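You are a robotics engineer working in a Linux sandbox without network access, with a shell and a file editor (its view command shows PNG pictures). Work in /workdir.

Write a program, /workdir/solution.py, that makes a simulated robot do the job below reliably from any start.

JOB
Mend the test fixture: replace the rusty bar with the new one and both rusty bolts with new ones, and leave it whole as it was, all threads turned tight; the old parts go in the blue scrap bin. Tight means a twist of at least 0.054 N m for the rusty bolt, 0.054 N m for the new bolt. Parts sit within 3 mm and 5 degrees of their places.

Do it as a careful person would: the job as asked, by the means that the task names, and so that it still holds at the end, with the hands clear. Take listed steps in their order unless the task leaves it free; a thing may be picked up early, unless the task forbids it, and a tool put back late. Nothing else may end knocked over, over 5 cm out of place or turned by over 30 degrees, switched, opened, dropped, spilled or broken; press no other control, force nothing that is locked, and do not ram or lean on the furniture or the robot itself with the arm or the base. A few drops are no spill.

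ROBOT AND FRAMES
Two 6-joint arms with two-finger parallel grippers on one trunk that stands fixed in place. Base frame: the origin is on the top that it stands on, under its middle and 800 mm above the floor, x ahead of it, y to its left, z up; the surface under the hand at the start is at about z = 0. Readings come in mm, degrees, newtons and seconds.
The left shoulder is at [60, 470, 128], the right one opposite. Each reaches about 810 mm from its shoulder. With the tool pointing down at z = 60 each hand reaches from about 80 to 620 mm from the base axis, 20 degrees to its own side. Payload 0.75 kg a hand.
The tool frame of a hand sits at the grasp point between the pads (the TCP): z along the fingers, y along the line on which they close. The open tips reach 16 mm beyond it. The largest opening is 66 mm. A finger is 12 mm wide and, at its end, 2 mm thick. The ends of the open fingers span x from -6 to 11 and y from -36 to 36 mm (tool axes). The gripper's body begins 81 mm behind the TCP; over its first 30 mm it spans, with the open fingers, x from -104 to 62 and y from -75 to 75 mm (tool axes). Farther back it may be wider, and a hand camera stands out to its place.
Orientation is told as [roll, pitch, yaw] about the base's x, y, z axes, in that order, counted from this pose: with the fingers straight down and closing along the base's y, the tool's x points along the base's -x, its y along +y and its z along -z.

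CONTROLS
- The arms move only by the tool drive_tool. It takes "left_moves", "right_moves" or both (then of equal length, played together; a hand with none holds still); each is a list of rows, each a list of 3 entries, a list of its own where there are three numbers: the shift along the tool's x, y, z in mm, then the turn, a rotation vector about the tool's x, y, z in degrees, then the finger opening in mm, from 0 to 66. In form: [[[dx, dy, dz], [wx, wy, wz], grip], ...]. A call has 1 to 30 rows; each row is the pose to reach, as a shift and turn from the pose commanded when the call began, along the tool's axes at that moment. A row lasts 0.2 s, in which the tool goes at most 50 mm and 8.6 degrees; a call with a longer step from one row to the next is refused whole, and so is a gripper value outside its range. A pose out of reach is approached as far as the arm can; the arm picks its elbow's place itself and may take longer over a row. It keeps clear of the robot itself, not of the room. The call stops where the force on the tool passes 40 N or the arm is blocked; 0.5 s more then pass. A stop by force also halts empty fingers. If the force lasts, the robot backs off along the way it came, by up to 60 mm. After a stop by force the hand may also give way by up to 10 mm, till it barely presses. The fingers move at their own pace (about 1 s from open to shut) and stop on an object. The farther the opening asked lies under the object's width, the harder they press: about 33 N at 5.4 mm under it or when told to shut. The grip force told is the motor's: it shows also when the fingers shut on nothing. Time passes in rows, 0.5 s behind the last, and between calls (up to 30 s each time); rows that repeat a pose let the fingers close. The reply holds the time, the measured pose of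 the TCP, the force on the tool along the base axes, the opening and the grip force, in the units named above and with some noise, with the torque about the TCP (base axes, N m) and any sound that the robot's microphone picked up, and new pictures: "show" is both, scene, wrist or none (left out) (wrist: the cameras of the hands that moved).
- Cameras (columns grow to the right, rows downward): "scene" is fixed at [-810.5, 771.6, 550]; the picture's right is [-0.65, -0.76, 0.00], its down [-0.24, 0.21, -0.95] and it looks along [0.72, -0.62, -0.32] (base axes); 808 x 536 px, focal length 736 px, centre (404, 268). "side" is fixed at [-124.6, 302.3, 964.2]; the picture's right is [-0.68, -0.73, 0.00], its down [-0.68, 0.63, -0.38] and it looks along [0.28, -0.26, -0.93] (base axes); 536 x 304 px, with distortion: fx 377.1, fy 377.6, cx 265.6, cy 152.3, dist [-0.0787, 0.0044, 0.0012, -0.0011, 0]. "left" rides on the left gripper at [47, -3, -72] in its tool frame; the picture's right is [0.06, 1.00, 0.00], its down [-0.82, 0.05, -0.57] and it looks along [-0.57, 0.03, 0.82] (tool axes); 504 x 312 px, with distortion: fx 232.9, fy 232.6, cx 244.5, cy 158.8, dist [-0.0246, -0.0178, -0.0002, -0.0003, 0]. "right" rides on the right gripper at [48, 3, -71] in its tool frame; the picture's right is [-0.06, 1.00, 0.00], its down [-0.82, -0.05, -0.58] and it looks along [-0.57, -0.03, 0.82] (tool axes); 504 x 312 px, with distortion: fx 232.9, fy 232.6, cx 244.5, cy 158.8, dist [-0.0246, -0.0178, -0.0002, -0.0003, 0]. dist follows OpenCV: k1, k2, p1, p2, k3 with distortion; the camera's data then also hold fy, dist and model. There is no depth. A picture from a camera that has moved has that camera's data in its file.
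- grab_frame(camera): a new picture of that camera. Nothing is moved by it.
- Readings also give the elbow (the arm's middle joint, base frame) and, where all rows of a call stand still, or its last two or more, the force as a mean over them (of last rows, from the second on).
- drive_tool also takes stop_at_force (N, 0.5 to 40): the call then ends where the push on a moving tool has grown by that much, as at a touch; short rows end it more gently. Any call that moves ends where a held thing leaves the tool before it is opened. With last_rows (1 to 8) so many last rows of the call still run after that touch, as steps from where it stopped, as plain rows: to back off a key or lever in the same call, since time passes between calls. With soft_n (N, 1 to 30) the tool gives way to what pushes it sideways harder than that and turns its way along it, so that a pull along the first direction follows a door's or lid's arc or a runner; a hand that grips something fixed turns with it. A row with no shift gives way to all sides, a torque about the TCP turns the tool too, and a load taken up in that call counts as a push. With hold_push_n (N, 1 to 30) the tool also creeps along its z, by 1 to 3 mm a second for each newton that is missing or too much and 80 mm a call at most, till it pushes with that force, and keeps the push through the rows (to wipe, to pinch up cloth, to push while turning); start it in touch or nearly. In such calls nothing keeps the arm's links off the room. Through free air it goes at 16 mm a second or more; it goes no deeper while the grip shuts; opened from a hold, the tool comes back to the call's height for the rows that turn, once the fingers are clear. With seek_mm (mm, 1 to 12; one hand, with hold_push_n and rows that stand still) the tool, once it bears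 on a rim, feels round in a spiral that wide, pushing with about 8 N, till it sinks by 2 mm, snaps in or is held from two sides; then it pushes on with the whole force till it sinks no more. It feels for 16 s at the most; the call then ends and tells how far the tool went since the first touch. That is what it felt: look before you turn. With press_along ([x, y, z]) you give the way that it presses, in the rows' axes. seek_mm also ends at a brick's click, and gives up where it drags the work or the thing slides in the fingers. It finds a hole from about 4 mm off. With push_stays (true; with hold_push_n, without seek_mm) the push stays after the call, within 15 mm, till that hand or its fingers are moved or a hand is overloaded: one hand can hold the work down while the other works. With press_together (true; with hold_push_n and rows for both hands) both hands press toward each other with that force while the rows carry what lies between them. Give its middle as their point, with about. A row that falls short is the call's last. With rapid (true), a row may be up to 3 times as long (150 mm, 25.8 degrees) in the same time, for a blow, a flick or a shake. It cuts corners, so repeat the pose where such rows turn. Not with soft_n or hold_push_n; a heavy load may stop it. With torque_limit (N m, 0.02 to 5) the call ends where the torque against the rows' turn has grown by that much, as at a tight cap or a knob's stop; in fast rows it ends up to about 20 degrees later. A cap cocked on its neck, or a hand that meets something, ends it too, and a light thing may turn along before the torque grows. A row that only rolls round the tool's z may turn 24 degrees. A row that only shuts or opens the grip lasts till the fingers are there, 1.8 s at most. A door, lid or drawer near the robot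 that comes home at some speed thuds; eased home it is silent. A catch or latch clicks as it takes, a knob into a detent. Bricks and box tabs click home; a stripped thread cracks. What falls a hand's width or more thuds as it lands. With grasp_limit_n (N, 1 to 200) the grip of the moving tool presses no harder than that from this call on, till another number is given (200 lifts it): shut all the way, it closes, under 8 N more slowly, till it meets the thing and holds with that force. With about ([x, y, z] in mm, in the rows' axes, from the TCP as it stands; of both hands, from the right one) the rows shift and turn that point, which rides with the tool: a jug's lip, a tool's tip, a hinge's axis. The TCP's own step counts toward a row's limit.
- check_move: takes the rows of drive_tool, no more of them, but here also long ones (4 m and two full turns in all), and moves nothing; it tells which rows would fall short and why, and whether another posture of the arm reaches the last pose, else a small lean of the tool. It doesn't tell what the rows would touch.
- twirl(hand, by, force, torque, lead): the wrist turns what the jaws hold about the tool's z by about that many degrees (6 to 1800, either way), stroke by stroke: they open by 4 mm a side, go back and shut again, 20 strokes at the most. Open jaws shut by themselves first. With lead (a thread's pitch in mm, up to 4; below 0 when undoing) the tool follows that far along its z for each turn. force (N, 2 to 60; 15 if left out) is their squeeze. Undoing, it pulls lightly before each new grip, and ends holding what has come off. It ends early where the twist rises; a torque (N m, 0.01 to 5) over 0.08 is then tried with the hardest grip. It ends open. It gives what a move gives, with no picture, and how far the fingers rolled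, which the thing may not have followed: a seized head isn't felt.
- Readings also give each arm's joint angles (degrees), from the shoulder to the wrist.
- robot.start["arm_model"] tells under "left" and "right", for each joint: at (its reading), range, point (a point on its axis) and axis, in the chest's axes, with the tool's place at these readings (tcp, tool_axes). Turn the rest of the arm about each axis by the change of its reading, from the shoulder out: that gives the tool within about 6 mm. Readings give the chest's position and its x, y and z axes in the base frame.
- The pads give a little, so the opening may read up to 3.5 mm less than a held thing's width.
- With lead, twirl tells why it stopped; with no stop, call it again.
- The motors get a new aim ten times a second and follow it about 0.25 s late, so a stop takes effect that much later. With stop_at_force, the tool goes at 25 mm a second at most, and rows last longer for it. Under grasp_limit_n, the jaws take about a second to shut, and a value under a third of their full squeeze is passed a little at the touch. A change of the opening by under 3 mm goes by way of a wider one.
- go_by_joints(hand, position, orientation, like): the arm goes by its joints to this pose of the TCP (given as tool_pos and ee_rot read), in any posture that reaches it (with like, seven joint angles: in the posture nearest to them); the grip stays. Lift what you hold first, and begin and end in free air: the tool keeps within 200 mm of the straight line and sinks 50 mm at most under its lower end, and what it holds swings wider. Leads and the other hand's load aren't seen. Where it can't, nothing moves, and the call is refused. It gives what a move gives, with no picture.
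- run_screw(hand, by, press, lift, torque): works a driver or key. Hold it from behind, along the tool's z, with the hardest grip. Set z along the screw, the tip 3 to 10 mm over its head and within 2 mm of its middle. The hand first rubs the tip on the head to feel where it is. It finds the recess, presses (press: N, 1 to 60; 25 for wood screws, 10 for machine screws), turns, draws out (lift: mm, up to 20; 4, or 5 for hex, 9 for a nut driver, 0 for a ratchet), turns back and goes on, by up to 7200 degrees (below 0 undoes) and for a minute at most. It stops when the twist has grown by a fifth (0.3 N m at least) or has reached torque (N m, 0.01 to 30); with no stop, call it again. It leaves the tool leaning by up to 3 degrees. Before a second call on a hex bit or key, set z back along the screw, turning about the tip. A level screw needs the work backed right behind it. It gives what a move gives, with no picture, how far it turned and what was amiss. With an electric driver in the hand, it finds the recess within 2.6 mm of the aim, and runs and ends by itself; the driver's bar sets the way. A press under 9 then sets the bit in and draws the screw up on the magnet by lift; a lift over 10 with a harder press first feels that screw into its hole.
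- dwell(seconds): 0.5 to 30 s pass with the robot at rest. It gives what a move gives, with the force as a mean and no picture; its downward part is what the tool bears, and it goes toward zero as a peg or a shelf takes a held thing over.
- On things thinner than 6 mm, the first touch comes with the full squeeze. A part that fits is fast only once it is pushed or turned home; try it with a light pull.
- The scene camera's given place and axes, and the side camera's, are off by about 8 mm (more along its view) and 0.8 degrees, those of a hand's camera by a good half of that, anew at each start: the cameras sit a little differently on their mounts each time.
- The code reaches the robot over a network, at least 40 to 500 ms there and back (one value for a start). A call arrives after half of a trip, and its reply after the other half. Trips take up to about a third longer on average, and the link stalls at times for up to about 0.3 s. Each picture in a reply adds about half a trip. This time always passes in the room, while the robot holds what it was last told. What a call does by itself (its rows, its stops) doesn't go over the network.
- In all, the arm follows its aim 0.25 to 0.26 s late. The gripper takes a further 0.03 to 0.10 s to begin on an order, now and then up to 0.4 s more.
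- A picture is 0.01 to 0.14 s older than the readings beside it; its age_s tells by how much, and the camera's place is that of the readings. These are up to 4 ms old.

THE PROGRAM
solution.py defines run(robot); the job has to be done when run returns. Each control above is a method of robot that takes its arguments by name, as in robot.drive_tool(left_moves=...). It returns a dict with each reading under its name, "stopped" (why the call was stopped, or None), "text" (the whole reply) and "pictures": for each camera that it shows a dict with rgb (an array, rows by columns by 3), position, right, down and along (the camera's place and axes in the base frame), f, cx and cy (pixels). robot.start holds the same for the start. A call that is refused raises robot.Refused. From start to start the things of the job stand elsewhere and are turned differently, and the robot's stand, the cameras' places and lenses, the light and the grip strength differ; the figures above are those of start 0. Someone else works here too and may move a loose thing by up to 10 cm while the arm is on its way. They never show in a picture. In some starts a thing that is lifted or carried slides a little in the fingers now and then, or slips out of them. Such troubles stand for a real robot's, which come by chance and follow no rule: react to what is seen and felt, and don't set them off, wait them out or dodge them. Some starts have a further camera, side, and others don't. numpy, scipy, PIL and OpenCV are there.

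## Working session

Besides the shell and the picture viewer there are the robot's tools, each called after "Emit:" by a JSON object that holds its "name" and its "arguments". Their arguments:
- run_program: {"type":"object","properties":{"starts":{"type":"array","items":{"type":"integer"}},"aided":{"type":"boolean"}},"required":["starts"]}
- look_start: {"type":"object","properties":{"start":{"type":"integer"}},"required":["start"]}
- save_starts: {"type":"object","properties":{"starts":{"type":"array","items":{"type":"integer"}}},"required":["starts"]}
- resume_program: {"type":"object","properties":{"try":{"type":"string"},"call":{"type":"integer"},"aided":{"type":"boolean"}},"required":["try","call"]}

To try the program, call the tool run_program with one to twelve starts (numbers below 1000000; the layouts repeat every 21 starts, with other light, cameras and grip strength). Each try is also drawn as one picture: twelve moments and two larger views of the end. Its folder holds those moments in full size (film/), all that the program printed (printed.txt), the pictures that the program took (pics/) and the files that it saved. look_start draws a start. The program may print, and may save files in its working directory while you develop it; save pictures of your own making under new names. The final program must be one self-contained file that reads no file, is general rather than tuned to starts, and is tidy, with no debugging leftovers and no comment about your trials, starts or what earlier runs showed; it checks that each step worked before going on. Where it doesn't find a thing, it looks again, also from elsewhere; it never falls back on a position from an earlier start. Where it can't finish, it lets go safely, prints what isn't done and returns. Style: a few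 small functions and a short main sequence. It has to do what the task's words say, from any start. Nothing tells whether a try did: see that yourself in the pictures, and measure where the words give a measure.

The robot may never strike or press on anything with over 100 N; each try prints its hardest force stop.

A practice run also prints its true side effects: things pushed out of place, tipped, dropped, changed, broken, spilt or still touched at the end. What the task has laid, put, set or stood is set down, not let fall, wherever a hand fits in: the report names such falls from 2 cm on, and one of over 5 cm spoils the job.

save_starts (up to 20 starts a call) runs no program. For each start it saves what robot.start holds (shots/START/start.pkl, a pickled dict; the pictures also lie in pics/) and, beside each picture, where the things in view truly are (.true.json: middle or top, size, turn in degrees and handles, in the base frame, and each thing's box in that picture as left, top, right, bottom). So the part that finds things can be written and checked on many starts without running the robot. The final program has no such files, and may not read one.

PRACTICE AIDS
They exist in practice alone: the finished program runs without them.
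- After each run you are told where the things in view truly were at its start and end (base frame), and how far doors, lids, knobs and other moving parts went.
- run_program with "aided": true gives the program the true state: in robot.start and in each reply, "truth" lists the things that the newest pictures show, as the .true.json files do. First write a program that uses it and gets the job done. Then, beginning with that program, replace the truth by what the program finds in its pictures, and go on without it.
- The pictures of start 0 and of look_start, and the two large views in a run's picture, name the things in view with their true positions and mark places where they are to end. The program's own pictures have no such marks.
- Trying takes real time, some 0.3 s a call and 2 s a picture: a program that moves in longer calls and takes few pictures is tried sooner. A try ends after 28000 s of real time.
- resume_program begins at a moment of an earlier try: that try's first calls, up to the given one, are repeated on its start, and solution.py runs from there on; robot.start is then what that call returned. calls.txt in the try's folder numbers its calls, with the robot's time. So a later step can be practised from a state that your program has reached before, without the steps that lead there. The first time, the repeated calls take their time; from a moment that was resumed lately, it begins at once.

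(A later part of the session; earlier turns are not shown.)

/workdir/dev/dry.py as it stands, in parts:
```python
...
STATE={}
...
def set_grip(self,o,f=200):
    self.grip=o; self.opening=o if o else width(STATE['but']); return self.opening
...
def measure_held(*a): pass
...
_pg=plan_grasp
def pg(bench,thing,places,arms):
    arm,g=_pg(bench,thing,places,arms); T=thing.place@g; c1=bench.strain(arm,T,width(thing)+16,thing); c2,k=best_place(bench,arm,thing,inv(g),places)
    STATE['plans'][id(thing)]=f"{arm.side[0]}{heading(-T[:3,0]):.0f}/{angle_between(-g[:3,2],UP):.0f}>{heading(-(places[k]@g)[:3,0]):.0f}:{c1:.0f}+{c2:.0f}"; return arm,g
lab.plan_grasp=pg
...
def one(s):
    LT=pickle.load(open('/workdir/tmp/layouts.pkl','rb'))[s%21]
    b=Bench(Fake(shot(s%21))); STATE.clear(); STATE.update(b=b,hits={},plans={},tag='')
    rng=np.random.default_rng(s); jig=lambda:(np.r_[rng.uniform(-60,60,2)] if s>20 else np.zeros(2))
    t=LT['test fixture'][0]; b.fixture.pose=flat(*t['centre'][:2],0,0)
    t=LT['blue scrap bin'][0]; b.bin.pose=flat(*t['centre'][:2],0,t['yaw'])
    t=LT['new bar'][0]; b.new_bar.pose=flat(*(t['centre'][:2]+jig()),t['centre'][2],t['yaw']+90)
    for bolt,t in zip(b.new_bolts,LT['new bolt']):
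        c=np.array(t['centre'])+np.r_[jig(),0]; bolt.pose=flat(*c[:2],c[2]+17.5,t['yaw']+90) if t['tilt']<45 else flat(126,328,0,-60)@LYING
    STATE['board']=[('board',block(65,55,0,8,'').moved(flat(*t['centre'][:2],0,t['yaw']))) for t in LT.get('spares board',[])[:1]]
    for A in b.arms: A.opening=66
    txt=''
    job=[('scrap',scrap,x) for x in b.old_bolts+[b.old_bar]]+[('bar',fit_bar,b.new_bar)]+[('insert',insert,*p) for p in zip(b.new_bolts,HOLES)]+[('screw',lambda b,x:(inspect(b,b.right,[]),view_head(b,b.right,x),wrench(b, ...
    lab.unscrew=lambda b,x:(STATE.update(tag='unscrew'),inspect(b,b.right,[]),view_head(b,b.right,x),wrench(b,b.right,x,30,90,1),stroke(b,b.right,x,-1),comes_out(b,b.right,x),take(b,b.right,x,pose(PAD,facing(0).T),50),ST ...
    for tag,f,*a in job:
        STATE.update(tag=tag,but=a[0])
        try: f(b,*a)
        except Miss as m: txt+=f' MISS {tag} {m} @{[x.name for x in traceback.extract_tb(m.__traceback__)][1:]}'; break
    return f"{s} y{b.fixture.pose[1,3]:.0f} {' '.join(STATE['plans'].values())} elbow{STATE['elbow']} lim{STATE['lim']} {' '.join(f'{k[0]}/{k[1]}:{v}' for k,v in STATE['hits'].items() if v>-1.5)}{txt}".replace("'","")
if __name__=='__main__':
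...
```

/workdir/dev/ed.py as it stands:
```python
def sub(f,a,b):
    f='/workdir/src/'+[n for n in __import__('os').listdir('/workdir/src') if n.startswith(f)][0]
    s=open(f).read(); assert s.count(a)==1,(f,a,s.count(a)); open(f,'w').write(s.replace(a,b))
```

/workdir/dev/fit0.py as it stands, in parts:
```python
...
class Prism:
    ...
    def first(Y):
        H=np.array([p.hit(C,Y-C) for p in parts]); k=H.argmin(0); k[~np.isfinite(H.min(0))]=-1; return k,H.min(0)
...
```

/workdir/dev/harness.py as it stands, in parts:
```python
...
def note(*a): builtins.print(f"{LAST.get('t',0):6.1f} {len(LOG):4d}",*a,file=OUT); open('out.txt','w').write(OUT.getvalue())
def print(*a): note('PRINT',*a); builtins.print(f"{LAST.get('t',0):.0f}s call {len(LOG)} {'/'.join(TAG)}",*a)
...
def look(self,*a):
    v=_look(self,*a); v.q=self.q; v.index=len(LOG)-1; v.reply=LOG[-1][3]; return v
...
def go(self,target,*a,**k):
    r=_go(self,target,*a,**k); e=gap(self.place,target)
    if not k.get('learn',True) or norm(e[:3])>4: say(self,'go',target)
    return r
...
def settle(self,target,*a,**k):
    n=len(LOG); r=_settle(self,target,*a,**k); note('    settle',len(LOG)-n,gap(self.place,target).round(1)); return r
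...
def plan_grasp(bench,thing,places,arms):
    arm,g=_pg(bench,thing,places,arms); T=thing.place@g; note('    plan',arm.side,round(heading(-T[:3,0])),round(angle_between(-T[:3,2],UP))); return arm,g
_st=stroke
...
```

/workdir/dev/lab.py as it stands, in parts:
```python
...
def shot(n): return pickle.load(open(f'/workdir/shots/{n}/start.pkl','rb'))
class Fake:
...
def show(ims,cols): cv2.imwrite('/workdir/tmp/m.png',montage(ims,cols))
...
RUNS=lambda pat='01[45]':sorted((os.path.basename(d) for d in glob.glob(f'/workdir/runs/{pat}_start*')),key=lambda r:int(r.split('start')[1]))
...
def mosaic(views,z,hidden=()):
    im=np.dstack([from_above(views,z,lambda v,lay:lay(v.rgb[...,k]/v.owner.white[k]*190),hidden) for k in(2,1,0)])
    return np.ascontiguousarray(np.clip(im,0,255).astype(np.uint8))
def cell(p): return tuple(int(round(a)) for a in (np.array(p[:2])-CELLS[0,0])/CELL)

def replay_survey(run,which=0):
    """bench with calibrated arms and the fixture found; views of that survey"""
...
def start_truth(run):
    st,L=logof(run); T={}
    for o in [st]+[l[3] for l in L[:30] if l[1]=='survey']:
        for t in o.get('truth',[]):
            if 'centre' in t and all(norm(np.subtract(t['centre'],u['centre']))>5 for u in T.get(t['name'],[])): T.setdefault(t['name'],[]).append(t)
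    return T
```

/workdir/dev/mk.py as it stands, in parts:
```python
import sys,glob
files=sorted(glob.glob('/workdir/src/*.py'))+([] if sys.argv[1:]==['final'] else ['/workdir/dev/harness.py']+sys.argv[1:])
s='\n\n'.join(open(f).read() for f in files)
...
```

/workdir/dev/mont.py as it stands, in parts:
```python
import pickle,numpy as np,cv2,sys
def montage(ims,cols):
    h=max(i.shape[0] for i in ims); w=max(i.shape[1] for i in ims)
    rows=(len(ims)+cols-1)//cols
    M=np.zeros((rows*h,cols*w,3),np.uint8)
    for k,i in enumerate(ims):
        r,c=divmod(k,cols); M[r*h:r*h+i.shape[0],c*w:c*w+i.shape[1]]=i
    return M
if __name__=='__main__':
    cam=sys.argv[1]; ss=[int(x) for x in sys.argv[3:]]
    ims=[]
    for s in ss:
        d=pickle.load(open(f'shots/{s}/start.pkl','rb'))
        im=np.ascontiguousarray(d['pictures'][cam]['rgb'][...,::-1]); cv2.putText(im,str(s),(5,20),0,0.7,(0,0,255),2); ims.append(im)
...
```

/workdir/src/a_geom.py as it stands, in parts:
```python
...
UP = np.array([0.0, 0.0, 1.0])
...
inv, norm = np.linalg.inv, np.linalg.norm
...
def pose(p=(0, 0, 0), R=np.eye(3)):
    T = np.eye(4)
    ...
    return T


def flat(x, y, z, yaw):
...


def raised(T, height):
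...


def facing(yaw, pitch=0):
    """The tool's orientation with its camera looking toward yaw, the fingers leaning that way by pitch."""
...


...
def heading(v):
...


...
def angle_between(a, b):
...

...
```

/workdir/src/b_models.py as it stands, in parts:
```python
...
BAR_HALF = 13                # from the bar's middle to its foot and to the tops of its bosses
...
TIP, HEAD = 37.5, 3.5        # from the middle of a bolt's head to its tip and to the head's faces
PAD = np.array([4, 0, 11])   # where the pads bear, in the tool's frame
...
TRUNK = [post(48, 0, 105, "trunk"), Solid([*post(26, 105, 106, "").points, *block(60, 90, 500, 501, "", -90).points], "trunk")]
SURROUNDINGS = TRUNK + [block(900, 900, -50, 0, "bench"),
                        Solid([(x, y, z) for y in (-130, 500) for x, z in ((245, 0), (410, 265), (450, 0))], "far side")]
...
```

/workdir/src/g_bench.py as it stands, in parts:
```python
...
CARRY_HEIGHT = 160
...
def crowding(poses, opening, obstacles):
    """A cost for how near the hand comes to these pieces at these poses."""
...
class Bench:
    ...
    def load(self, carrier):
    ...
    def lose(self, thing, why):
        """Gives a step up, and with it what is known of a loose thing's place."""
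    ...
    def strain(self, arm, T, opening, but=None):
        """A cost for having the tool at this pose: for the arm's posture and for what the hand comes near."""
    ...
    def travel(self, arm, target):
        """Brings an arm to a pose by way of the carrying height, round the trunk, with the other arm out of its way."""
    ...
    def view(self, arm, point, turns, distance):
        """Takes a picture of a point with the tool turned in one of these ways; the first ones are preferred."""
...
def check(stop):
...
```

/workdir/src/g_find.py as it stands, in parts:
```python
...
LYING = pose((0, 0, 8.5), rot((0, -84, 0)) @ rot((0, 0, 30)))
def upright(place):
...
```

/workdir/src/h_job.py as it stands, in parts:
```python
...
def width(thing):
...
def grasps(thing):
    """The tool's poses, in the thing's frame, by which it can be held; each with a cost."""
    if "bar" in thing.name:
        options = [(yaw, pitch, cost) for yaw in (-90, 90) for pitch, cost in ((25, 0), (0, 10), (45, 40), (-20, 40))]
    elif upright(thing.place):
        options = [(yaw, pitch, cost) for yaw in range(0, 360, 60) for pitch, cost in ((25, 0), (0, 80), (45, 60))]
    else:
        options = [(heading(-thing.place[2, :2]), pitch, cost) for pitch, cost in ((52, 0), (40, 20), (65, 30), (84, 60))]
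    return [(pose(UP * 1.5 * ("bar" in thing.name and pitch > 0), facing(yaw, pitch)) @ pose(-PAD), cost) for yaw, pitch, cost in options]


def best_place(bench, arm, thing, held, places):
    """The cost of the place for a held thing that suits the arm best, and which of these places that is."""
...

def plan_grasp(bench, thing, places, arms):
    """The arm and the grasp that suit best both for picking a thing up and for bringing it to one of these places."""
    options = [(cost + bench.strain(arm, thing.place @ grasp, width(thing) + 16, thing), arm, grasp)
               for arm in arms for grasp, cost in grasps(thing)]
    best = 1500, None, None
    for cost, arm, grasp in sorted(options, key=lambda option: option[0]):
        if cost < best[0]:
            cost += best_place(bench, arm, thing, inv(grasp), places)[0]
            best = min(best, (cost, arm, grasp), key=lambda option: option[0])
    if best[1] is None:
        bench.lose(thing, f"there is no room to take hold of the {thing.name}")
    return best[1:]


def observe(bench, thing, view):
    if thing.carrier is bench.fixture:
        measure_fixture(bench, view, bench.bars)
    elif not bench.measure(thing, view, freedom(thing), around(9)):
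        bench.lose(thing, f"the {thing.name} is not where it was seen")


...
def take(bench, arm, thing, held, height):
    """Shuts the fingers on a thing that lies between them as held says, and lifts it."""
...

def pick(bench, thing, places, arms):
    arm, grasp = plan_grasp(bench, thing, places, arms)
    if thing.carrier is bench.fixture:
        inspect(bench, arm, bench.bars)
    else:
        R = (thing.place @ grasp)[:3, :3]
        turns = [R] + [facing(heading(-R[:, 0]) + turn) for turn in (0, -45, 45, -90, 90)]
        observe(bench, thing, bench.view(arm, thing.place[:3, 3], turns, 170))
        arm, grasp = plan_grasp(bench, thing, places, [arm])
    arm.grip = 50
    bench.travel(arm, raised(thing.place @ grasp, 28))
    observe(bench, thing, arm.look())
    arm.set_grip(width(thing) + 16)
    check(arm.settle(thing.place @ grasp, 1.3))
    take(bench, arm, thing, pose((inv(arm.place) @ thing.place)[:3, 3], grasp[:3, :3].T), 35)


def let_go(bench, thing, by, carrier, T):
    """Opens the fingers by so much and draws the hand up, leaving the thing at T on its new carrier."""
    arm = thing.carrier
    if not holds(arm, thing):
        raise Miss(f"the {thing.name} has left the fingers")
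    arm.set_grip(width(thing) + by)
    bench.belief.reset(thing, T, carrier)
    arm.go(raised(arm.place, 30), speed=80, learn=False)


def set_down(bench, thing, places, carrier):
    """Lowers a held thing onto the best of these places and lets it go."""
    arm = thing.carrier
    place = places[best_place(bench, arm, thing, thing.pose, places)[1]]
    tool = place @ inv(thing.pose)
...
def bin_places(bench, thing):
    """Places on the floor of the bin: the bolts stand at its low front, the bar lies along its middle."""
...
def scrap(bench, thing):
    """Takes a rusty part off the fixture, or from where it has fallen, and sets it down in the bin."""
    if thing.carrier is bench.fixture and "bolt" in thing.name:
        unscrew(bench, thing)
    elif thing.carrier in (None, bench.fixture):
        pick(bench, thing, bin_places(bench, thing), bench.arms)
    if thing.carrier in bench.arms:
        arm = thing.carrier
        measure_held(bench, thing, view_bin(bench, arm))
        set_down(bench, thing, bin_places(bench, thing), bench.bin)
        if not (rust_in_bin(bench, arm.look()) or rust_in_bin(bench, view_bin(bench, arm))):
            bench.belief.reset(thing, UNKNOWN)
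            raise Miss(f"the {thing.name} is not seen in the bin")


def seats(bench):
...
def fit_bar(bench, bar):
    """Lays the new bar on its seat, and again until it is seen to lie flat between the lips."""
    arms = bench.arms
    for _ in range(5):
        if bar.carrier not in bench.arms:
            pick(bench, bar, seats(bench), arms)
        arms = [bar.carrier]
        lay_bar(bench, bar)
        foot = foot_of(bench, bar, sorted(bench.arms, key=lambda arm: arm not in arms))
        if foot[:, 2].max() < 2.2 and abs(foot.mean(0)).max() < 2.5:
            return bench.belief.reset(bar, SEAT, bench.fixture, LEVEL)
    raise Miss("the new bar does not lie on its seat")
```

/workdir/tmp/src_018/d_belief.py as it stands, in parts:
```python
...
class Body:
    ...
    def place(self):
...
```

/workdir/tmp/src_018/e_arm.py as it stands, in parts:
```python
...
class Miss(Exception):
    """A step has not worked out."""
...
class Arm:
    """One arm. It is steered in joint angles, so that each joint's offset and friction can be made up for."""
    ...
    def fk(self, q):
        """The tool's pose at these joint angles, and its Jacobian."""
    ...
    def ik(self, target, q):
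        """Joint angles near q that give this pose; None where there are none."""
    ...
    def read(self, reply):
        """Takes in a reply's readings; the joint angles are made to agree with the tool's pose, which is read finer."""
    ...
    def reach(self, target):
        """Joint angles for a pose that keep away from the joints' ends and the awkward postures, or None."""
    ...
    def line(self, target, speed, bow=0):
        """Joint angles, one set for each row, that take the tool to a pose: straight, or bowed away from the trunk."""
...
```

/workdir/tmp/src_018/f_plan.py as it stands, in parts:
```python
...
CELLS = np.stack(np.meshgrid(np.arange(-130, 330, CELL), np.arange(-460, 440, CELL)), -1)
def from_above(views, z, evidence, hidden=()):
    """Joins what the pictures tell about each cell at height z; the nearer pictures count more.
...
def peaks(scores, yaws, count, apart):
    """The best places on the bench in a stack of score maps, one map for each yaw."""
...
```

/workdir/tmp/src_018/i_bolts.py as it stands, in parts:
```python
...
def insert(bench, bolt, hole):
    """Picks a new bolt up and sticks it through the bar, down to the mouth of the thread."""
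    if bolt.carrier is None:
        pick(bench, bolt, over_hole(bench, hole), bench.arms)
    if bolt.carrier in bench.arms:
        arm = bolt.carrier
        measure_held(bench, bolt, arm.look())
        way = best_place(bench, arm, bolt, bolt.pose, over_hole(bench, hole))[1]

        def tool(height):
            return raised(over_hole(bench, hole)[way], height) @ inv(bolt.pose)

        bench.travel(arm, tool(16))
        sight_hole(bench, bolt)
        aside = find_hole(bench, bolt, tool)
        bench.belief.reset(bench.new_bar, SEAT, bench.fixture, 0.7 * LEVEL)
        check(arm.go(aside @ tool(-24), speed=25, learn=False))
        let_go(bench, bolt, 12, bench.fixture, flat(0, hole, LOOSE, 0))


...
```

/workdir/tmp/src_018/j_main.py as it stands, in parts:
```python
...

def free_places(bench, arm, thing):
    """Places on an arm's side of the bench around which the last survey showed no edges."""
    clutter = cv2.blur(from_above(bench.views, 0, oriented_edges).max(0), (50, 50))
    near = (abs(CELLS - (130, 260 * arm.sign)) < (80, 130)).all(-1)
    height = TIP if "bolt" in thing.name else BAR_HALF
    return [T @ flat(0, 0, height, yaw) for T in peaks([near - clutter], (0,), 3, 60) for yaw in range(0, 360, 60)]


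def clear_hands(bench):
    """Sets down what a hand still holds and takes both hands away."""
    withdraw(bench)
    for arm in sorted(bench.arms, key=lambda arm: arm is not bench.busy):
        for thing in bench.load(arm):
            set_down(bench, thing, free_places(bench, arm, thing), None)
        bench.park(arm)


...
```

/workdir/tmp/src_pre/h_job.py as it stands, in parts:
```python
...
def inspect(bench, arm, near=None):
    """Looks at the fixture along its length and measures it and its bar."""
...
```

View /workdir/runs/022_start18/pics/000_side.png

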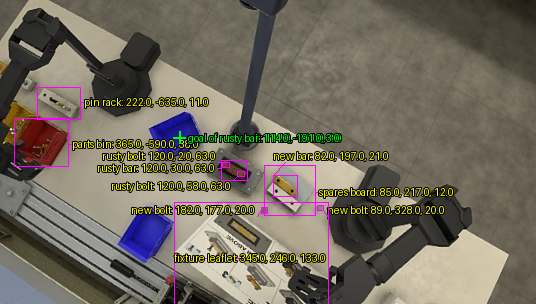

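```bash
cd /workdir; ls runs/022_start18 runs/022_start18/pics; grep -n "blanks\|LYING =" src/*; git status 2>/dev/null | head -3
```

```text
runs/022_start18:
pics

runs/022_start18/pics:
000_left.json
000_left.png
000_right.json
000_right.png
000_scene.json
000_scene.png
000_side.json
000_side.png
src/g_bench.py:32:        self.blanks, self.shunned = [], []   # places where a thing was sought in vain; poses at which a step failed
src/g_bench.py:56:            self.blanks.append(thing.place)
src/g_find.py:4:LYING = pose((0, 0, 8.5), rot((0, -84, 0)) @ rot((0, 0, 30)))
src/g_find.py:41:        blanks = sum(norm(place[:3, 3] - blank[:3, 3]) < 15 and place[:3, 2] @ blank[:3, 2] > 0.8 for blank in bench.blanks)
src/g_find.py:43:        return score - 0.2 * ramp(place[0, 3], 240, 300) - 0.15 * blanks - 0.04 * ramp(tilt, 0, 25), place
```

```bash
cd /workdir/dev && python - <<'E'
from lab import *
LS=pickle.load(open('/workdir/tmp/layouts.pkl','rb'))
for s in (1,6,7,12,13): LS[s].update(start_truth(RUNS('01[45]')[s-1]))
for s in (18,20):
    LS[s]['test fixture']=[{'centre':[120,30,27]}]
    if not LS[s]['blue scrap bin']: LS[s]['blue scrap bin']=[{'centre':[114,-191,38],'yaw':-100}]
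for s in range(21):
    if not LS[s]['blue scrap bin']: print('no bin',s); LS[s]['blue scrap bin']=start_truth(RUNS('01[456]')[s-1])['blue scrap bin'] if s<18 else [{'centre':[114,-261,38],'yaw':-100}]
pickle.dump(LS,open('/workdir/tmp/layouts.pkl','wb'))
E
time python dry.py
```

```text
0 y-20 r90/0>147:11+227 l26/0>-90:19+10 r93/25>90:10+5 l-65/25>-90:23+4 elbow(37, unscrew, r) lim(16, 2, insert, l) unscrew/rusty bar:0.0 screw/new bar:0.0
1 y30 r90/0>17:10+226 l-67/0>-90:5+11 l-52/25>-90:6+4 r71/25>90:8+3 elbow(40, unscrew, r) lim(19, 4, unscrew, r) unscrew/rusty bar:0.0 screw/new bar:0.0
2 y-70 r90/0>166:11+231 l2/25>-90:33+13 l-61/25>-90:2+3 r73/25>90:8+5 elbow(51, bar, l) lim(19, 5, scrap, r) unscrew/rusty bar:0.0 bar/test fixture:-1.4 screw/new bar:0.0
3 y-70 r90/0>175:11+232 l-57/25>-90:28+13 l-63/25>-90:10+3 r88/25>90:5+5 elbow(52, insert, r) lim(13, 5, scrap, r) unscrew/rusty bar:0.0 bar/test fixture:-1.4 screw/new bar:0.0
4 y-70 r90/0>156:11+233 l-29/25>-90:29+13 l-88/25>-90:3+3 l-64/25>-90:12+3 elbow(55, bar, l) lim(7, 5, scrap, r) unscrew/rusty bar:0.0 bar/test fixture:-1.4 screw/new bar:0.0
5 y-20 r90/0>26:11+225 l-83/25>-90:36+14 l-62/25>-90:1+3 l-72/25>-90:10+4 elbow(63, unscrew, r) lim(24, 4, bar, l) unscrew/rusty bar:0.0 bar/far side:0.6 bar/test fixture:-1.4 screw/new bar:0.0
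6 y30 r90/0>-10:10+232 l-27/0>-90:16+11 l-40/25>-90:20+4 l-56/25>-90:10+5 elbow(44, unscrew, r) lim(17, 2, insert, l) unscrew/rusty bar:0.0 screw/new bar:0.0
7 y30 r90/0>-12:10+231 l-91/0>-90:7+11 l-78/25>-90:19+4 l-80/25>-90:17+5 elbow(44, unscrew, r) lim(14, 2, insert, l) unscrew/rusty bar:0.0 screw/new bar:0.0
8 y-70 r90/0>-16:11+232 l-60/25>-90:32+13 l-60/25>-90:22+3 r63/25>90:6+5 elbow(55, bar, l) lim(22, 2, bar, l) unscrew/rusty bar:0.0 bar/test fixture:-1.4 insert/trunk:8.3 screw/new bar:0.0
9 y30 r90/0>20:10+229 r79/25>90:5+13 r83/25>90:11+4 l-38/25>-90:7+5 elbow(35, unscrew, r) lim(10, 5, scrap, r) unscrew/rusty bar:0.0 bar/test fixture:-1.4 screw/new bar:0.0
10 y-70 r90/0>24:11+222 l-124/25>-90:27+13 l-53/25>-90:18+3 l-75/25>-90:1+3 elbow(55, bar, l) lim(21, 2, insert, l) unscrew/rusty bar:0.0 bar/test fixture:-1.4 screw/new bar:0.0
11 y-70 r90/0>9:11+231 l2/25>-90:34+13 l-59/25>-90:9+3 l-123/25>-90:21+3 elbow(45, bar, l) lim(21, 4, bar, l) unscrew/rusty bar:0.0 bar/test fixture:-1.4 screw/new bar:0.0
12 y-120 r90/0>-7:11+228 l-151/25>-90:32+12 r84/25>90:6+7 l-76/25>-90:1+3 elbow(61, bar, l) lim(10, 5, scrap, r) unscrew/rusty bar:0.0 bar/test fixture:-1.4 screw/new bar:0.0
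13 y30 r90/0>-6:11+232 l-107/0>-90:4+11 l-63/25>-90:2+4 l120/65>180:50+42 elbow(43, unscrew, r) lim(5, 5, insert, l) unscrew/rusty bar:0.0 insert/bench:-1.2 screw/new bar:0.0
14 y-70 r90/0>8:11+229 l-111/0>-90:12+27 l-64/25>-90:19+3 l-88/25>-90:14+3 elbow(35, bar, l) lim(24, 2, insert, l) unscrew/rusty bar:0.0 screw/new bar:0.0
15 y-70 r90/0>151:11+232 l-5/25>-90:35+13 l-115/25>-90:19+3 r67/25>90:4+5 elbow(55, bar, l) lim(13, 5, scrap, r) unscrew/rusty bar:0.0 bar/test fixture:-1.4 screw/new bar:0.0
16 y-70 r90/0>153:11+231 l-118/25>-90:32+13 r75/25>90:2+6 l-58/25>-90:3+3 elbow(56, bar, l) lim(17, 2, bar, l) unscrew/rusty bar:0.0 bar/test fixture:-1.4 screw/new bar:0.0
17 y-70 r90/0>167:11+233 r52/25>90:27+15 l-110/25>-90:21+3 l-105/25>-90:17+3 elbow(33, bar, r) lim(7, 5, scrap, r) unscrew/rusty bar:0.0 bar/test fixture:-1.4 screw/new bar:0.0
18 y30 r90/0>-10:10+233 l-98/0>-90:2+11 l-55/25>-90:11+4 l-122/25>-90:28+5 elbow(44, unscrew, r) lim(14, 2, insert, l) unscrew/rusty bar:0.0 screw/new bar:0.0
19 y-70 r90/0>162:11+229 l-77/0>-90:3+27 l-117/25>-90:20+3 l-82/25>-90:5+3 elbow(35, bar, l) lim(25, 4, bar, l) unscrew/rusty bar:0.0 screw/new bar:0.0
20 y30 r90/0>-10:10+233 l-158/0>-90:12+11 l-80/25>-90:20+4 l-58/25>-90:6+5 elbow(44, unscrew, r) lim(28, 2, insert, l) unscrew/rusty bar:0.0 screw/new bar:0.0
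real	1m20.542s
user	2m34.130s
sys	0m0.311s
```

```bash
cd /workdir/dev && python - <<'E'
import dry
from dry import *
f0=Arm.follow
def follow(self,path,learn=True,**o):
    STATE['hits']={}; p0=self.place; r=f0(self,path,learn,**o); T=self.place
    if STATE['tag']=='insert': print(self.side[0],[x.name for x in traceback.extract_stack()[-5:-1]],T[:3,3].round(),round(heading(-T[:3,0])),round(angle_between(-T[:3,2],UP)),len(path),STATE['hits'])
    return r
Arm.follow=follow
one(8)
E
```

```text
r ['view', 'travel', 'park', 'travel'] [ 160. -320.  230.] 0 0 14 {}
l ['insert', 'pick', 'view', 'travel'] [ -0. 138. 160.] -60 25 12 {}
l ['insert', 'pick', 'view', 'travel'] [ -0. 138. 104.] -60 25 2 {}
l ['one', 'insert', 'pick', 'travel'] [ -0. 138. 160.] -60 25 2 {}
l ['one', 'insert', 'pick', 'travel'] [ 24.  91. 160.] -60 25 2 {}
l ['one', 'insert', 'pick', 'travel'] [24. 91. 77.] -60 25 3 {}
l ['insert', 'pick', 'settle', 'go'] [24. 91. 49.] -60 25 3 {}
l ['insert', 'pick', 'take', 'go'] [24. 91. 84.] -60 25 4 {}
l ['<module>', 'one', 'insert', 'travel'] [ 24.  91. 160.] -60 25 3 {}
l ['<module>', 'one', 'insert', 'travel'] [120. -97. 160.] -90 25 12 {('insert', 'trunk'): np.float64(8.3)}
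l ['<module>', 'one', 'insert', 'travel'] [120. -97. 141.] -90 25 1 {}
l ['one', 'insert', 'find_hole', 'go'] [120. -97. 132.] -90 25 1 {}
l ['insert', 'find_hole', 'settle', 'go'] [120. -97. 128.] -90 25 1 {}
l ['one', 'insert', 'find_hole', 'go'] [120. -97. 120.] -90 25 3 {}
l ['<module>', 'one', 'insert', 'go'] [120. -97. 101.] -90 25 4 {}
l ['one', 'insert', 'let_go', 'go'] [120. -97. 131.] -90 25 2 {}
l ['view', 'travel', 'park', 'travel'] [120. -97. 160.] -90 25 1 {}
l ['view', 'travel', 'park', 'travel'] [160. 320. 230.] 0 0 15 {}
r ['insert', 'pick', 'view', 'travel'] [189. -27. 160.] 63 25 11 {}
r ['insert', 'pick', 'view', 'travel'] [189. -27. 105.] 63 25 2 {}
r ['one', 'insert', 'pick', 'travel'] [189. -27. 160.] 63 25 2 {}
r ['one', 'insert', 'pick', 'travel'] [211.  23. 160.] 63 25 2 {}
r ['one', 'insert', 'pick', 'travel'] [211.  23.  77.] 63 25 3 {}
r ['insert', 'pick', 'settle', 'go'] [211.  23.  49.] 63 25 3 {}
r ['insert', 'pick', 'take', 'go'] [211.  23.  84.] 63 25 4 {}
r ['<module>', 'one', 'insert', 'travel'] [211.  23. 160.] 63 25 3 {}
r ['<module>', 'one', 'insert', 'travel'] [120. -43. 160.] 90 25 5 {}
r ['<module>', 'one', 'insert', 'travel'] [120. -43. 141.] 90 25 1 {}
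r ['one', 'insert', 'find_hole', 'go'] [120. -43. 132.] 90 25 1 {}
r ['insert', 'find_hole', 'settle', 'go'] [120. -43. 128.] 90 25 1 {}
r ['one', 'insert', 'find_hole', 'go'] [120. -43. 120.] 90 25 3 {}
r ['<module>', 'one', 'insert', 'go'] [120. -43. 101.] 90 25 4 {}
r ['one', 'insert', 'let_go', 'go'] [120. -43. 131.] 90 25 2 {}
```

```bash
cd /workdir/dev && python - <<'E'
from ed import sub
sub('e_arm','''    def line(self, target, speed, bow=0):
        """Joint angles, one set for each row, that take the tool to a pose: straight, or bowed away from the trunk."""''','''    def line(self, target, speed):
        """Joint angles, one set for each row, that take the tool straight to a pose."""''')
sub('e_arm','max((norm(v[:3]) + 2 * bow) / (0.2 * speed), norm','max(norm(v[:3]) / (0.2 * speed), norm')
sub('e_arm',' + (bow * np.sin(np.pi * share), 0, 0)','')
sub('g_bench','''            for bow in (0, 40, 80):
                path = arm.line(goal, 160, bow)
                if crowding([arm.fk(q + arm.offsets)[0] for q in path[2:-2]], arm.grip, TRUNK) < 10:
                    break
            check(arm.follow(path))
''','''            if crowding([arm.fk(q + arm.offsets)[0] for q in arm.line(goal, 160)[1:-1]], arm.grip, TRUNK) > 10:
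                for T in (arm.place, goal):
                    check(arm.go(pose((max(0, 130 - T[0, 3]), 0, 0)) @ T))
            check(arm.go(goal))
''')
sub('g_bench','''        q = arm.reach(T)
        if q is None:
            return np.inf
''','''        q, above = arm.reach(T), arm.reach(raised(T, max(0, CARRY_HEIGHT - T[2, 3])))
        if q is None or above is None:
            return np.inf
''')
sub('g_bench','''        return crowding([T], opening, obstacles) + 0.2 * abs(q[5]) + 0.3 * abs(q[3]) + max(0, 70 - q[2]) + 100 * failures
''','''        posture = 0.2 * abs(q[5]) + 0.3 * abs(q[3]) + max(0, 70 - q[2]) + 4 * max(0, 52 - above[2])
        return crowding([T], opening, obstacles) + posture + 100 * failures
''')
E
sed -i 's/if v>-1.5)/if v>0.05)/' dry.py; time python dry.py "range(42)"
```

```text
0 y-20 r90/0>147:11+227 l26/0>-90:19+10 r93/25>90:10+5 l-65/25>-90:23+4 elbow(37, unscrew, r) lim(14, 5, unscrew, r) 
1 y30 r90/0>17:10+226 l-67/0>-90:5+11 l-52/25>-90:6+4 l-49/25>-90:15+5 elbow(40, unscrew, r) lim(19, 4, unscrew, r) 
2 y-70 r90/0>166:11+231 l2/25>-90:33+13 l-61/25>-90:2+3 r73/25>90:8+5 elbow(51, bar, l) lim(19, 5, scrap, r) 
3 y-70 r90/0>175:11+232 l-57/25>-90:28+13 l-63/25>-90:10+3 r88/25>90:5+5 elbow(52, insert, r) lim(13, 5, scrap, r) 
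4 y-70 r90/0>156:11+233 l-29/25>-90:29+13 l-88/25>-90:3+3 l-64/25>-90:12+3 elbow(55, bar, l) lim(7, 5, scrap, r) 
5 y-20 r90/0>26:11+225 l-83/25>-90:36+14 l-62/25>-90:1+3 l-72/25>-90:10+4 elbow(63, unscrew, r) lim(24, 4, bar, l) bar/far side:0.6
6 y30 r90/0>-10:10+232 l-27/0>-90:16+11 l-40/25>-90:20+4 l-56/25>-90:10+5 elbow(44, unscrew, r) lim(17, 2, insert, l) 
7 y30 r90/0>-12:10+231 l-91/0>-90:7+11 l-78/25>-90:19+4 l-80/25>-90:17+5 elbow(44, unscrew, r) lim(14, 2, insert, l) 
8 y-70 r90/0>-16:11+232 l-60/25>-90:32+13 l-60/25>-90:22+3 r63/25>90:6+5 elbow(55, bar, l) lim(22, 2, bar, l) 
9 y30 r90/0>20:10+229 r79/25>90:5+13 l-97/25>-90:20+4 l-38/25>-90:7+5 elbow(35, unscrew, r) lim(10, 5, scrap, r) 
10 y-70 r90/0>24:11+222 l-124/25>-90:27+13 l-53/25>-90:18+3 l-75/25>-90:1+3 elbow(55, bar, l) lim(21, 2, insert, l) 
11 y-70 r90/0>9:11+231 l2/25>-90:34+13 l-59/25>-90:9+3 l-123/25>-90:21+3 elbow(45, bar, l) lim(21, 4, bar, l) 
12 y-120 r90/0>-7:11+228 l-151/25>-90:32+12 r84/25>90:6+7 l-76/25>-90:1+3 elbow(61, bar, l) lim(10, 5, scrap, r) 
13 y30 r90/0>-6:11+232 l-107/0>-90:4+11 l-63/25>-90:2+4 elbow(43, unscrew, r) lim(20, 4, bar, l)  MISS insert there is no room to take hold of the new bolt @[insert, pick, pg, plan_grasp, lose]
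14 y-70 r90/0>8:11+229 l69/25>-90:37+13 l-64/25>-90:19+3 l-88/25>-90:14+3 elbow(55, bar, l) lim(24, 2, insert, l) 
15 y-70 r90/0>151:11+232 l-5/25>-90:35+13 l-115/25>-90:19+3 r67/25>90:4+5 elbow(55, bar, l) lim(13, 5, scrap, r) 
16 y-70 r90/0>153:11+231 l-118/25>-90:32+13 r75/25>90:2+6 l-58/25>-90:3+3 elbow(56, bar, l) lim(17, 2, bar, l) 
17 y-70 r90/0>167:11+233 l52/25>-90:36+13 l-110/25>-90:21+3 l-105/25>-90:17+3 elbow(55, bar, l) lim(7, 5, scrap, r) 
18 y30 r90/0>-10:10+233 l-98/0>-90:2+11 l-55/25>-90:11+4 l-122/25>-90:28+5 elbow(44, unscrew, r) lim(14, 2, insert, l) 
19 y-70 r90/0>162:11+229 elbow(83, unscrew, r) lim(26, 5, scrap, r)  MISS bar there is no room to take hold of the new bar @[fit_bar, pick, pg, plan_grasp, lose]
20 y30 r90/0>-10:10+233 l-158/0>-90:12+11 l-80/25>-90:20+4 l-58/25>-90:6+5 elbow(44, unscrew, r) lim(28, 2, insert, l) 
21 y-20 r90/0>147:11+227 l-154/0>-90:22+10 l-87/25>-90:17+3 l-5/25>-90:34+4 elbow(37, unscrew, r) lim(14, 5, unscrew, r) 
22 y30 r90/0>17:10+226 l-67/0>-90:6+11 l-52/25>-90:13+4 l-49/25>-90:14+5 elbow(40, unscrew, r) lim(19, 4, unscrew, r) 
23 y-70 r90/0>166:11+231 l2/25>-90:33+13 l-61/25>-90:9+3 r73/25>90:15+5 elbow(52, bar, l) lim(19, 5, scrap, r) 
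24 y-70 r90/0>175:11+232 l-57/25>-90:28+13 l-63/25>-90:9+3 l-92/25>-90:9+3 elbow(55, bar, l) lim(13, 5, scrap, r) 
25 y-70 r90/0>156:11+233 l-29/25>-90:30+13 l-88/25>-90:11+3 l-124/25>-90:111+3 elbow(55, bar, l) lim(7, 5, scrap, r) 
26 y-20 r90/0>26:11+225 l-83/25>-90:30+14 l-62/25>-90:6+3 l-12/25>-90:50+4 elbow(63, unscrew, r) lim(24, 4, bar, l) insert/far side:0.9
27 y30 r90/0>-10:10+232 l-27/0>-90:15+11 l-100/25>-90:21+4 l4/25>-90:33+5 elbow(44, unscrew, r) lim(23, 2, insert, l) 
28 y30 r90/0>-12:10+231 l-91/0>-90:10+11 l-78/25>-90:12+4 l-140/25>-90:22+5 elbow(44, unscrew, r) lim(20, 2, insert, l) 
29 y-70 r90/0>-16:11+232 l-60/25>-90:34+13 l-120/45>-90:49+9 r-177/25>90:32+5 elbow(55, bar, l) lim(25, 4, insert, r) 
30 y30 r90/0>20:10+229 r79/0>90:514+10 l-97/25>-90:16+4 l-38/25>-90:27+5 elbow(35, unscrew, r) lim(10, 5, scrap, r) bar/test fixture:7.0
31 y-70 r90/0>24:11+222 r56/25>90:23+15 l-53/25>-90:15+3 l-75/25>-90:1+3 elbow(50, bar, r) lim(21, 4, bar, l) 
32 y-70 r90/0>9:11+231 l-178/25>-90:34+13 r61/25>90:10+6 r117/25>90:15+5 elbow(37, bar, l) lim(18, 4, bar, l) 
33 y-120 r90/0>-7:11+228 l-151/25>-90:32+12 r24/25>90:136+7 l-76/25>-90:2+3 elbow(61, bar, l) lim(10, 5, scrap, r) insert/far side:14.2
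34 y30 r90/0>-6:11+232 l-107/25>-90:2+14 l-63/25>-90:5+4 elbow(43, unscrew, r) lim(15, 2, bar, l)  MISS insert there is no room to take hold of the new bolt @[insert, pick, pg, plan_grasp, lose]
35 y-70 r90/0>8:11+229 l-111/25>-90:32+13 l-64/25>-90:29+3 l-88/25>-90:3+3 elbow(55, bar, l) lim(25, 4, bar, l) 
36 y-70 r90/0>151:11+232 l-5/25>-90:36+13 r65/25>90:9+6 r67/25>90:7+5 elbow(55, bar, l) lim(13, 5, scrap, r) insert/trunk:8.8
37 y-70 r90/0>153:11+231 l-118/25>-90:34+13 r75/25>90:2+6 l-58/25>-90:7+3 elbow(56, bar, l) lim(17, 2, bar, l) 
38 y-70 r90/0>167:11+233 r52/25>90:14+15 l-50/25>-90:22+3 r75/25>90:1+5 elbow(53, bar, r) lim(7, 5, scrap, r) 
39 y30 r90/0>-10:10+233 l-98/0>-90:3+11 l-55/25>-90:17+4 l-2/25>-90:33+5 elbow(44, unscrew, r) lim(16, 2, insert, l) 
40 y-70 r90/0>162:11+229 l-77/25>-90:19+13 l-177/25>-90:31+3 l-82/25>-90:10+3 elbow(56, bar, l) lim(16, 2, bar, l) 
41 y30 r90/0>-10:10+233 l-158/0>-90:15+11 l-80/25>-90:17+4 l-58/25>-90:16+5 elbow(44, unscrew, r) lim(18, 2, insert, l) 
real	2m57.918s
user	5m46.646s
sys	0m0.506s
```

```bash
cd /workdir/dev && cat > t49.py <<'E'
from lab import *
b=Bench(Fake(shot(16))); A=b.left; print(A.limits.T)
for (x,y,z,yaw,pitch) in [(130,259,13,-77,25),(130,259,13,103,25),(130,259,13,-77,12),(120,-70,63,-90,12),(120,-70,63,-90,0),(120,-120,63,-90,12),(126,328,8,-60,32),(126,328,8,-60,45),(126,328,8,120,-32),(126,328,8,120,-45),(126,328,8,-60,0),(150,200,37,-90,-40),(150,200,37,90,-40),(150,200,37,-90,40),(150,200,37,0,-40)]:
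    T=pose((x,y,z),facing(yaw,pitch))@pose(-PAD); out=[]
    for U in (T,raised(T,160-T[2,3])):
        q=A.ik(U,np.array([60.0,0,90,0,80,0])); out+=[None if q is None else q.round(0),A.reach(U) is not None]
    print(x,y,yaw,pitch,*out,round(crowding([T],33,SURROUNDINGS)))
E
python t49.py
```

```text
[[-175. -104.    2. -175. -105. -175.]
 [ 175.   70.  178.  175.  126.  175.]]
130 259 -77 25 [ 68. -23. 161.  12.  18. -19.] False [ 68. -42. 142.   4.  56. -10.] True 4
130 259 103 25 [ 73.   7. 128.  -2.  70. 177.] False [ 73.  -7. 115.  -2.  97. 176.] False 4
130 259 -77 12 [ 70. -17. 152.   2.  33.  -8.] True [ 70. -33. 134.   1.  67.  -7.] True 3
120 -70 -90 12 [83. 33. 72.  2. 63. -7.] True [83. 31. 60.  1. 78. -7.] True 0
120 -70 -90 0 [84. 43. 53. -0. 84. -6.] True [ 84.  45.  34.  -0. 102.  -6.] False 0
120 -120 -90 12 [84. 45. 50.  1. 73. -7.] True [84. 47. 29.  1. 91. -6.] False 0
126 328 -60 32 [ 76. -50. 176. -21.  24.  33.] False [ 76. -66. 151.  -9.  64.  18.] False 19
126 328 -60 45 [ 114.  -60. -175.  -58.   43.   95.] False [114. -77. 158. -37.  73.  57.] False 19
126 328 120 -32 [  79.  -52.  178.  -23.   26. -143.] False [  79.  -68.  152.  -11.   66. -160.] False 19
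126 328 120 -45 [ 134.  -58. -174.  -57.   54.  -70.] False [ 133.  -78.  158.  -43.   86. -109.] False 19
126 328 -60 0 [ 65. -21. 156.   0.  45.   5.] True [ 65. -38. 136.   0.  82.   5.] True 13
150 200 -90 -40 [ 78.  25. 102.  -8.  92. -10.] True [ 78.  14.  93.  -9. 112. -13.] True 0
150 200 90 -40 [ 56. -16. 158.  82.  22.  71.] True [ 56. -35. 144.  33.  42. 127.] True 0
150 200 -90 40 [  57.  -16.  157.   79.   21. -104.] True [ 57. -34. 143.  32.  41. -52.] True 0
150 200 0 -40 [ 50.  15. 118.  30.  77.  35.] True [ 50.   3. 109.  30.  96.  45.] True 495
```

```bash
cd /workdir/dev && python - <<'E'
from ed import sub
sub('h_job','''for pitch, cost in ((25, 0), (0, 10), (45, 40), (-20, 40))]''','''for pitch, cost in ((25, 0), (12, 10), (0, 10), (45, 40), (-20, 40))]''')
sub('h_job','''        options = [(heading(-thing.place[2, :2]), pitch, cost) for pitch, cost in ((52, 0), (40, 20), (65, 30), (84, 60))]
    return [(pose(UP * 1.5 * ("bar" in thing.name and pitch > 0), facing(yaw, pitch)) @ pose(-PAD), cost) for yaw, pitch, cost in options]
''','''        options = [(heading(-way * thing.place[2, :2]), way * pitch, 0) for way in (1, -1) for pitch in (50, 84)]
    lift = 1.5 * thing.place[2, :3] * ("bar" in thing.name or not upright(thing.place))
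    return [(pose(lift, facing(yaw, pitch)) @ pose(-PAD), cost) for yaw, pitch, cost in options]
''')
s=open('/workdir/src/h_job.py').read()
i=s.index('def plan_grasp'); j=s.index('def observe')
s=s[:i]+'''def free_places(bench, thing):
    """Lists of poses for a thing on its side of the bench, where the last survey showed no edges; the best list first."""
    side = np.sign(thing.place[1, 3])
    clutter = cv2.blur(from_above(bench.views, 0, oriented_edges).max(0), (50, 50))
    near = (abs(CELLS - (135, 230 * side)) < (75, 120)).all(-1) - norm(CELLS - (170, 180 * side), axis=-1) / 4000
    rests = [[flat(0, 0, BAR_HALF, yaw) for yaw in (-90, 90)]]
    if "bolt" in thing.name:
        rests = [[flat(0, 0, TIP, yaw) for yaw in range(0, 360, 45)], [flat(0, -15 * side, 0, 90 * side) @ LYING]]
    return [[T @ rest for T in peaks([near - clutter], (0,), 2, 60) for rest in kind] for kind in rests]


def aims(bench, thing, places):
    if upright(thing.place):
        yield places
    yield from free_places(bench, thing)


def plan_grasp(bench, thing, places, arms):
    """The arm and the grasp that suit best both for picking a thing up and for where it is to go, and those places.

    They are free places on the bench where no grasp suits the ones asked for, or a bolt must first be stood up."""
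    options = [(cost + bench.strain(arm, thing.place @ grasp, width(thing) + 16, thing), arm, grasp)
               for arm in arms for grasp, cost in grasps(thing)]
    for aim in aims(bench, thing, places):
        least, best = 1500, None
        for cost, arm, grasp in sorted(options, key=lambda option: option[0]):
            cost += best_place(bench, arm, thing, inv(grasp), aim)[0] if cost < least else 0
            if cost < least:
                least, best = cost, (arm, grasp, aim)
        if best:
            return best
    bench.lose(thing, f"there is no room to take hold of the {thing.name}")


'''+s[j:]
i=s.index('def pick('); j=s.index('def let_go')
s=s[:i]+'''def pick(bench, thing, places, arms):
    """Picks a thing up. Gives the places that the grasp suits."""
    arm, grasp, aim = plan_grasp(bench, thing, places, arms)
    if thing.carrier is bench.fixture:
        inspect(bench, arm, bench.bars)
    else:
        R = (thing.place @ grasp)[:3, :3]
        turns = [R] + [facing(heading(-R[:, 0]) + turn) for turn in (0, -45, 45, -90, 90)]
        observe(bench, thing, bench.view(arm, thing.place[:3, 3], turns, 170))
        arm, grasp, aim = plan_grasp(bench, thing, places, [arm])
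    arm.grip = 50
    bench.travel(arm, raised(thing.place @ grasp, 28))
    observe(bench, thing, arm.look())
    arm.set_grip(width(thing) + 16)
    check(arm.settle(thing.place @ grasp, 1.3))
    take(bench, arm, thing, pose((inv(arm.place) @ thing.place)[:3, 3], grasp[:3, :3].T), 35)
    return aim


def fetch(bench, thing, places, arms):
    """Picks a thing up for one of these places, if need be after moving it to where it is easier to take."""
    for _ in range(3):
        aim = pick(bench, thing, places, arms)
        if aim is places:
            return
        measure_held(bench, thing, thing.carrier.look())
        set_down(bench, thing, aim, None)
    raise Miss(f"no grasp of the {thing.name} suits its place")


'''+s[j:]
s=s.replace('pick(bench, thing, bin_places(bench, thing), bench.arms)','fetch(bench, thing, bin_places(bench, thing), bench.arms)').replace('pick(bench, bar, seats(bench), arms)','fetch(bench, bar, seats(bench), arms)')
open('/workdir/src/h_job.py','w').write(s)
sub('i_bolts','pick(bench, bolt, over_hole','fetch(bench, bolt, over_hole')
s=open('/workdir/src/j_main.py').read()
i=s.index('def free_places'); j=s.index('def clear_hands')
s=(s[:i]+s[j:]).replace('set_down(bench, thing, free_places(bench, arm, thing), None)','set_down(bench, thing, sum(free_places(bench, thing), []), None)')
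open('/workdir/src/j_main.py','w').write(s)
s=open('harness.py').read()
s=s.replace("arm,g=_pg(bench,thing,places,arms); T=thing.place@g; note('    plan',arm.side,round(heading(-T[:3,0])),round(angle_between(-T[:3,2],UP))); return arm,g","arm,g,aim=_pg(bench,thing,places,arms); T=thing.place@g; note('    plan',arm.side,round(heading(-T[:3,0])),round(angle_between(-T[:3,2],UP)),'' if aim is places else f'RELAY {aim[0][:3,3]}'); return arm,g,aim")
open('harness.py','w').write(s)
s=open('dry.py').read()
s=s.replace("arm,g=_pg(bench,thing,places,arms); T=","arm,g,aim=_pg(bench,thing,places,arms); direct=aim is places; places=aim; T=").replace("STATE['plans'][id(thing)]=f\"","STATE['plans'][id(thing),direct,round(aim[0][2,3])]=f\"{'' if direct else 'RELAY'+str(aim[0][:3,3].round())}").replace('{c2:.0f}"; return arm,g','{c2:.0f}"; return arm,g,aim')
s=s.replace("    for A in b.arms: A.opening=66","    for A in b.arms: A.opening=66\n    b.views=replay_survey({13:'018_start34'}.get(s%21,RUNS('01[456]')[(s%21-1)%17]))[1]")
open('dry.py','w').write(s)
E
cat > t50.py <<'E'
from lab import *
ims=[]
for run in RUNS('01[456]')[:16]:
    b,V=replay_survey(run); b.views=V; bolt=b.new_bolts[0]; im=mosaic(V,0)
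    for side in (1,-1):
        bolt.pose=flat(100,100*side,37,0)
        for k,T in enumerate(free_places(b,bolt)[0][::8]): cv2.circle(im,cell(T[:2,3]),30,(0,0,255) if k else (0,255,0),2)
    ims.append(cv2.resize(im[40:580,40:280],None,fx=.75,fy=.75,interpolation=cv2.INTER_AREA))
show(ims,8)
E
time python t50.py; time python dry.py "[13,19,14,17,34,55]"
```

```text
real	0m47.741s
user	0m47.253s
sys	0m1.750s
multiprocessing.pool.RemoteTraceback: 
"""
Traceback (most recent call last):
  File "/workdir/dev/dry.py", line 55, in one
    b.views=replay_survey({13:'018_start34'}.get(s%21,RUNS('01[456]')[(s%21-1)%17]))[1]
            ~~~~~~~~~~~~~^^^^^^^^^^^^^^^^^^^^^^^^^^^^^^^^^^^^^^^^^^^^^^^^^^^^^^^^^^^
  File "/workdir/dev/lab.py", line 95, in replay_survey
    prev=1; A.read(last); A.robot.pic=o['pictures'][A.side]; v=A.look(); v.index=i; v.truth=o.get('truth'); groups[-1].append(v)
                                                                         ^^^^^^^
AttributeError: 'NoneType' object has no attribute 'index' and no __dict__ for setting new attributes
"""

The above exception was the direct cause of the following exception:

Traceback (most recent call last):
  File "/workdir/dev/dry.py", line 69, in <module>
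    with Pool(2) as p: print('\n'.join(p.map(one,eval(sys.argv[1]) if sys.argv[1:] else range(21),1)))
                                       ~~~~~^^^^^^^^^^^^^^^^^^^^^^^^^^^^^^^^^^^^^^^^^^^^^^^^^^^^^^^^
AttributeError: 'NoneType' object has no attribute 'index' and no __dict__ for setting new attributes

real	0m0.731s
user	0m0.877s
sys	0m0.317s
```

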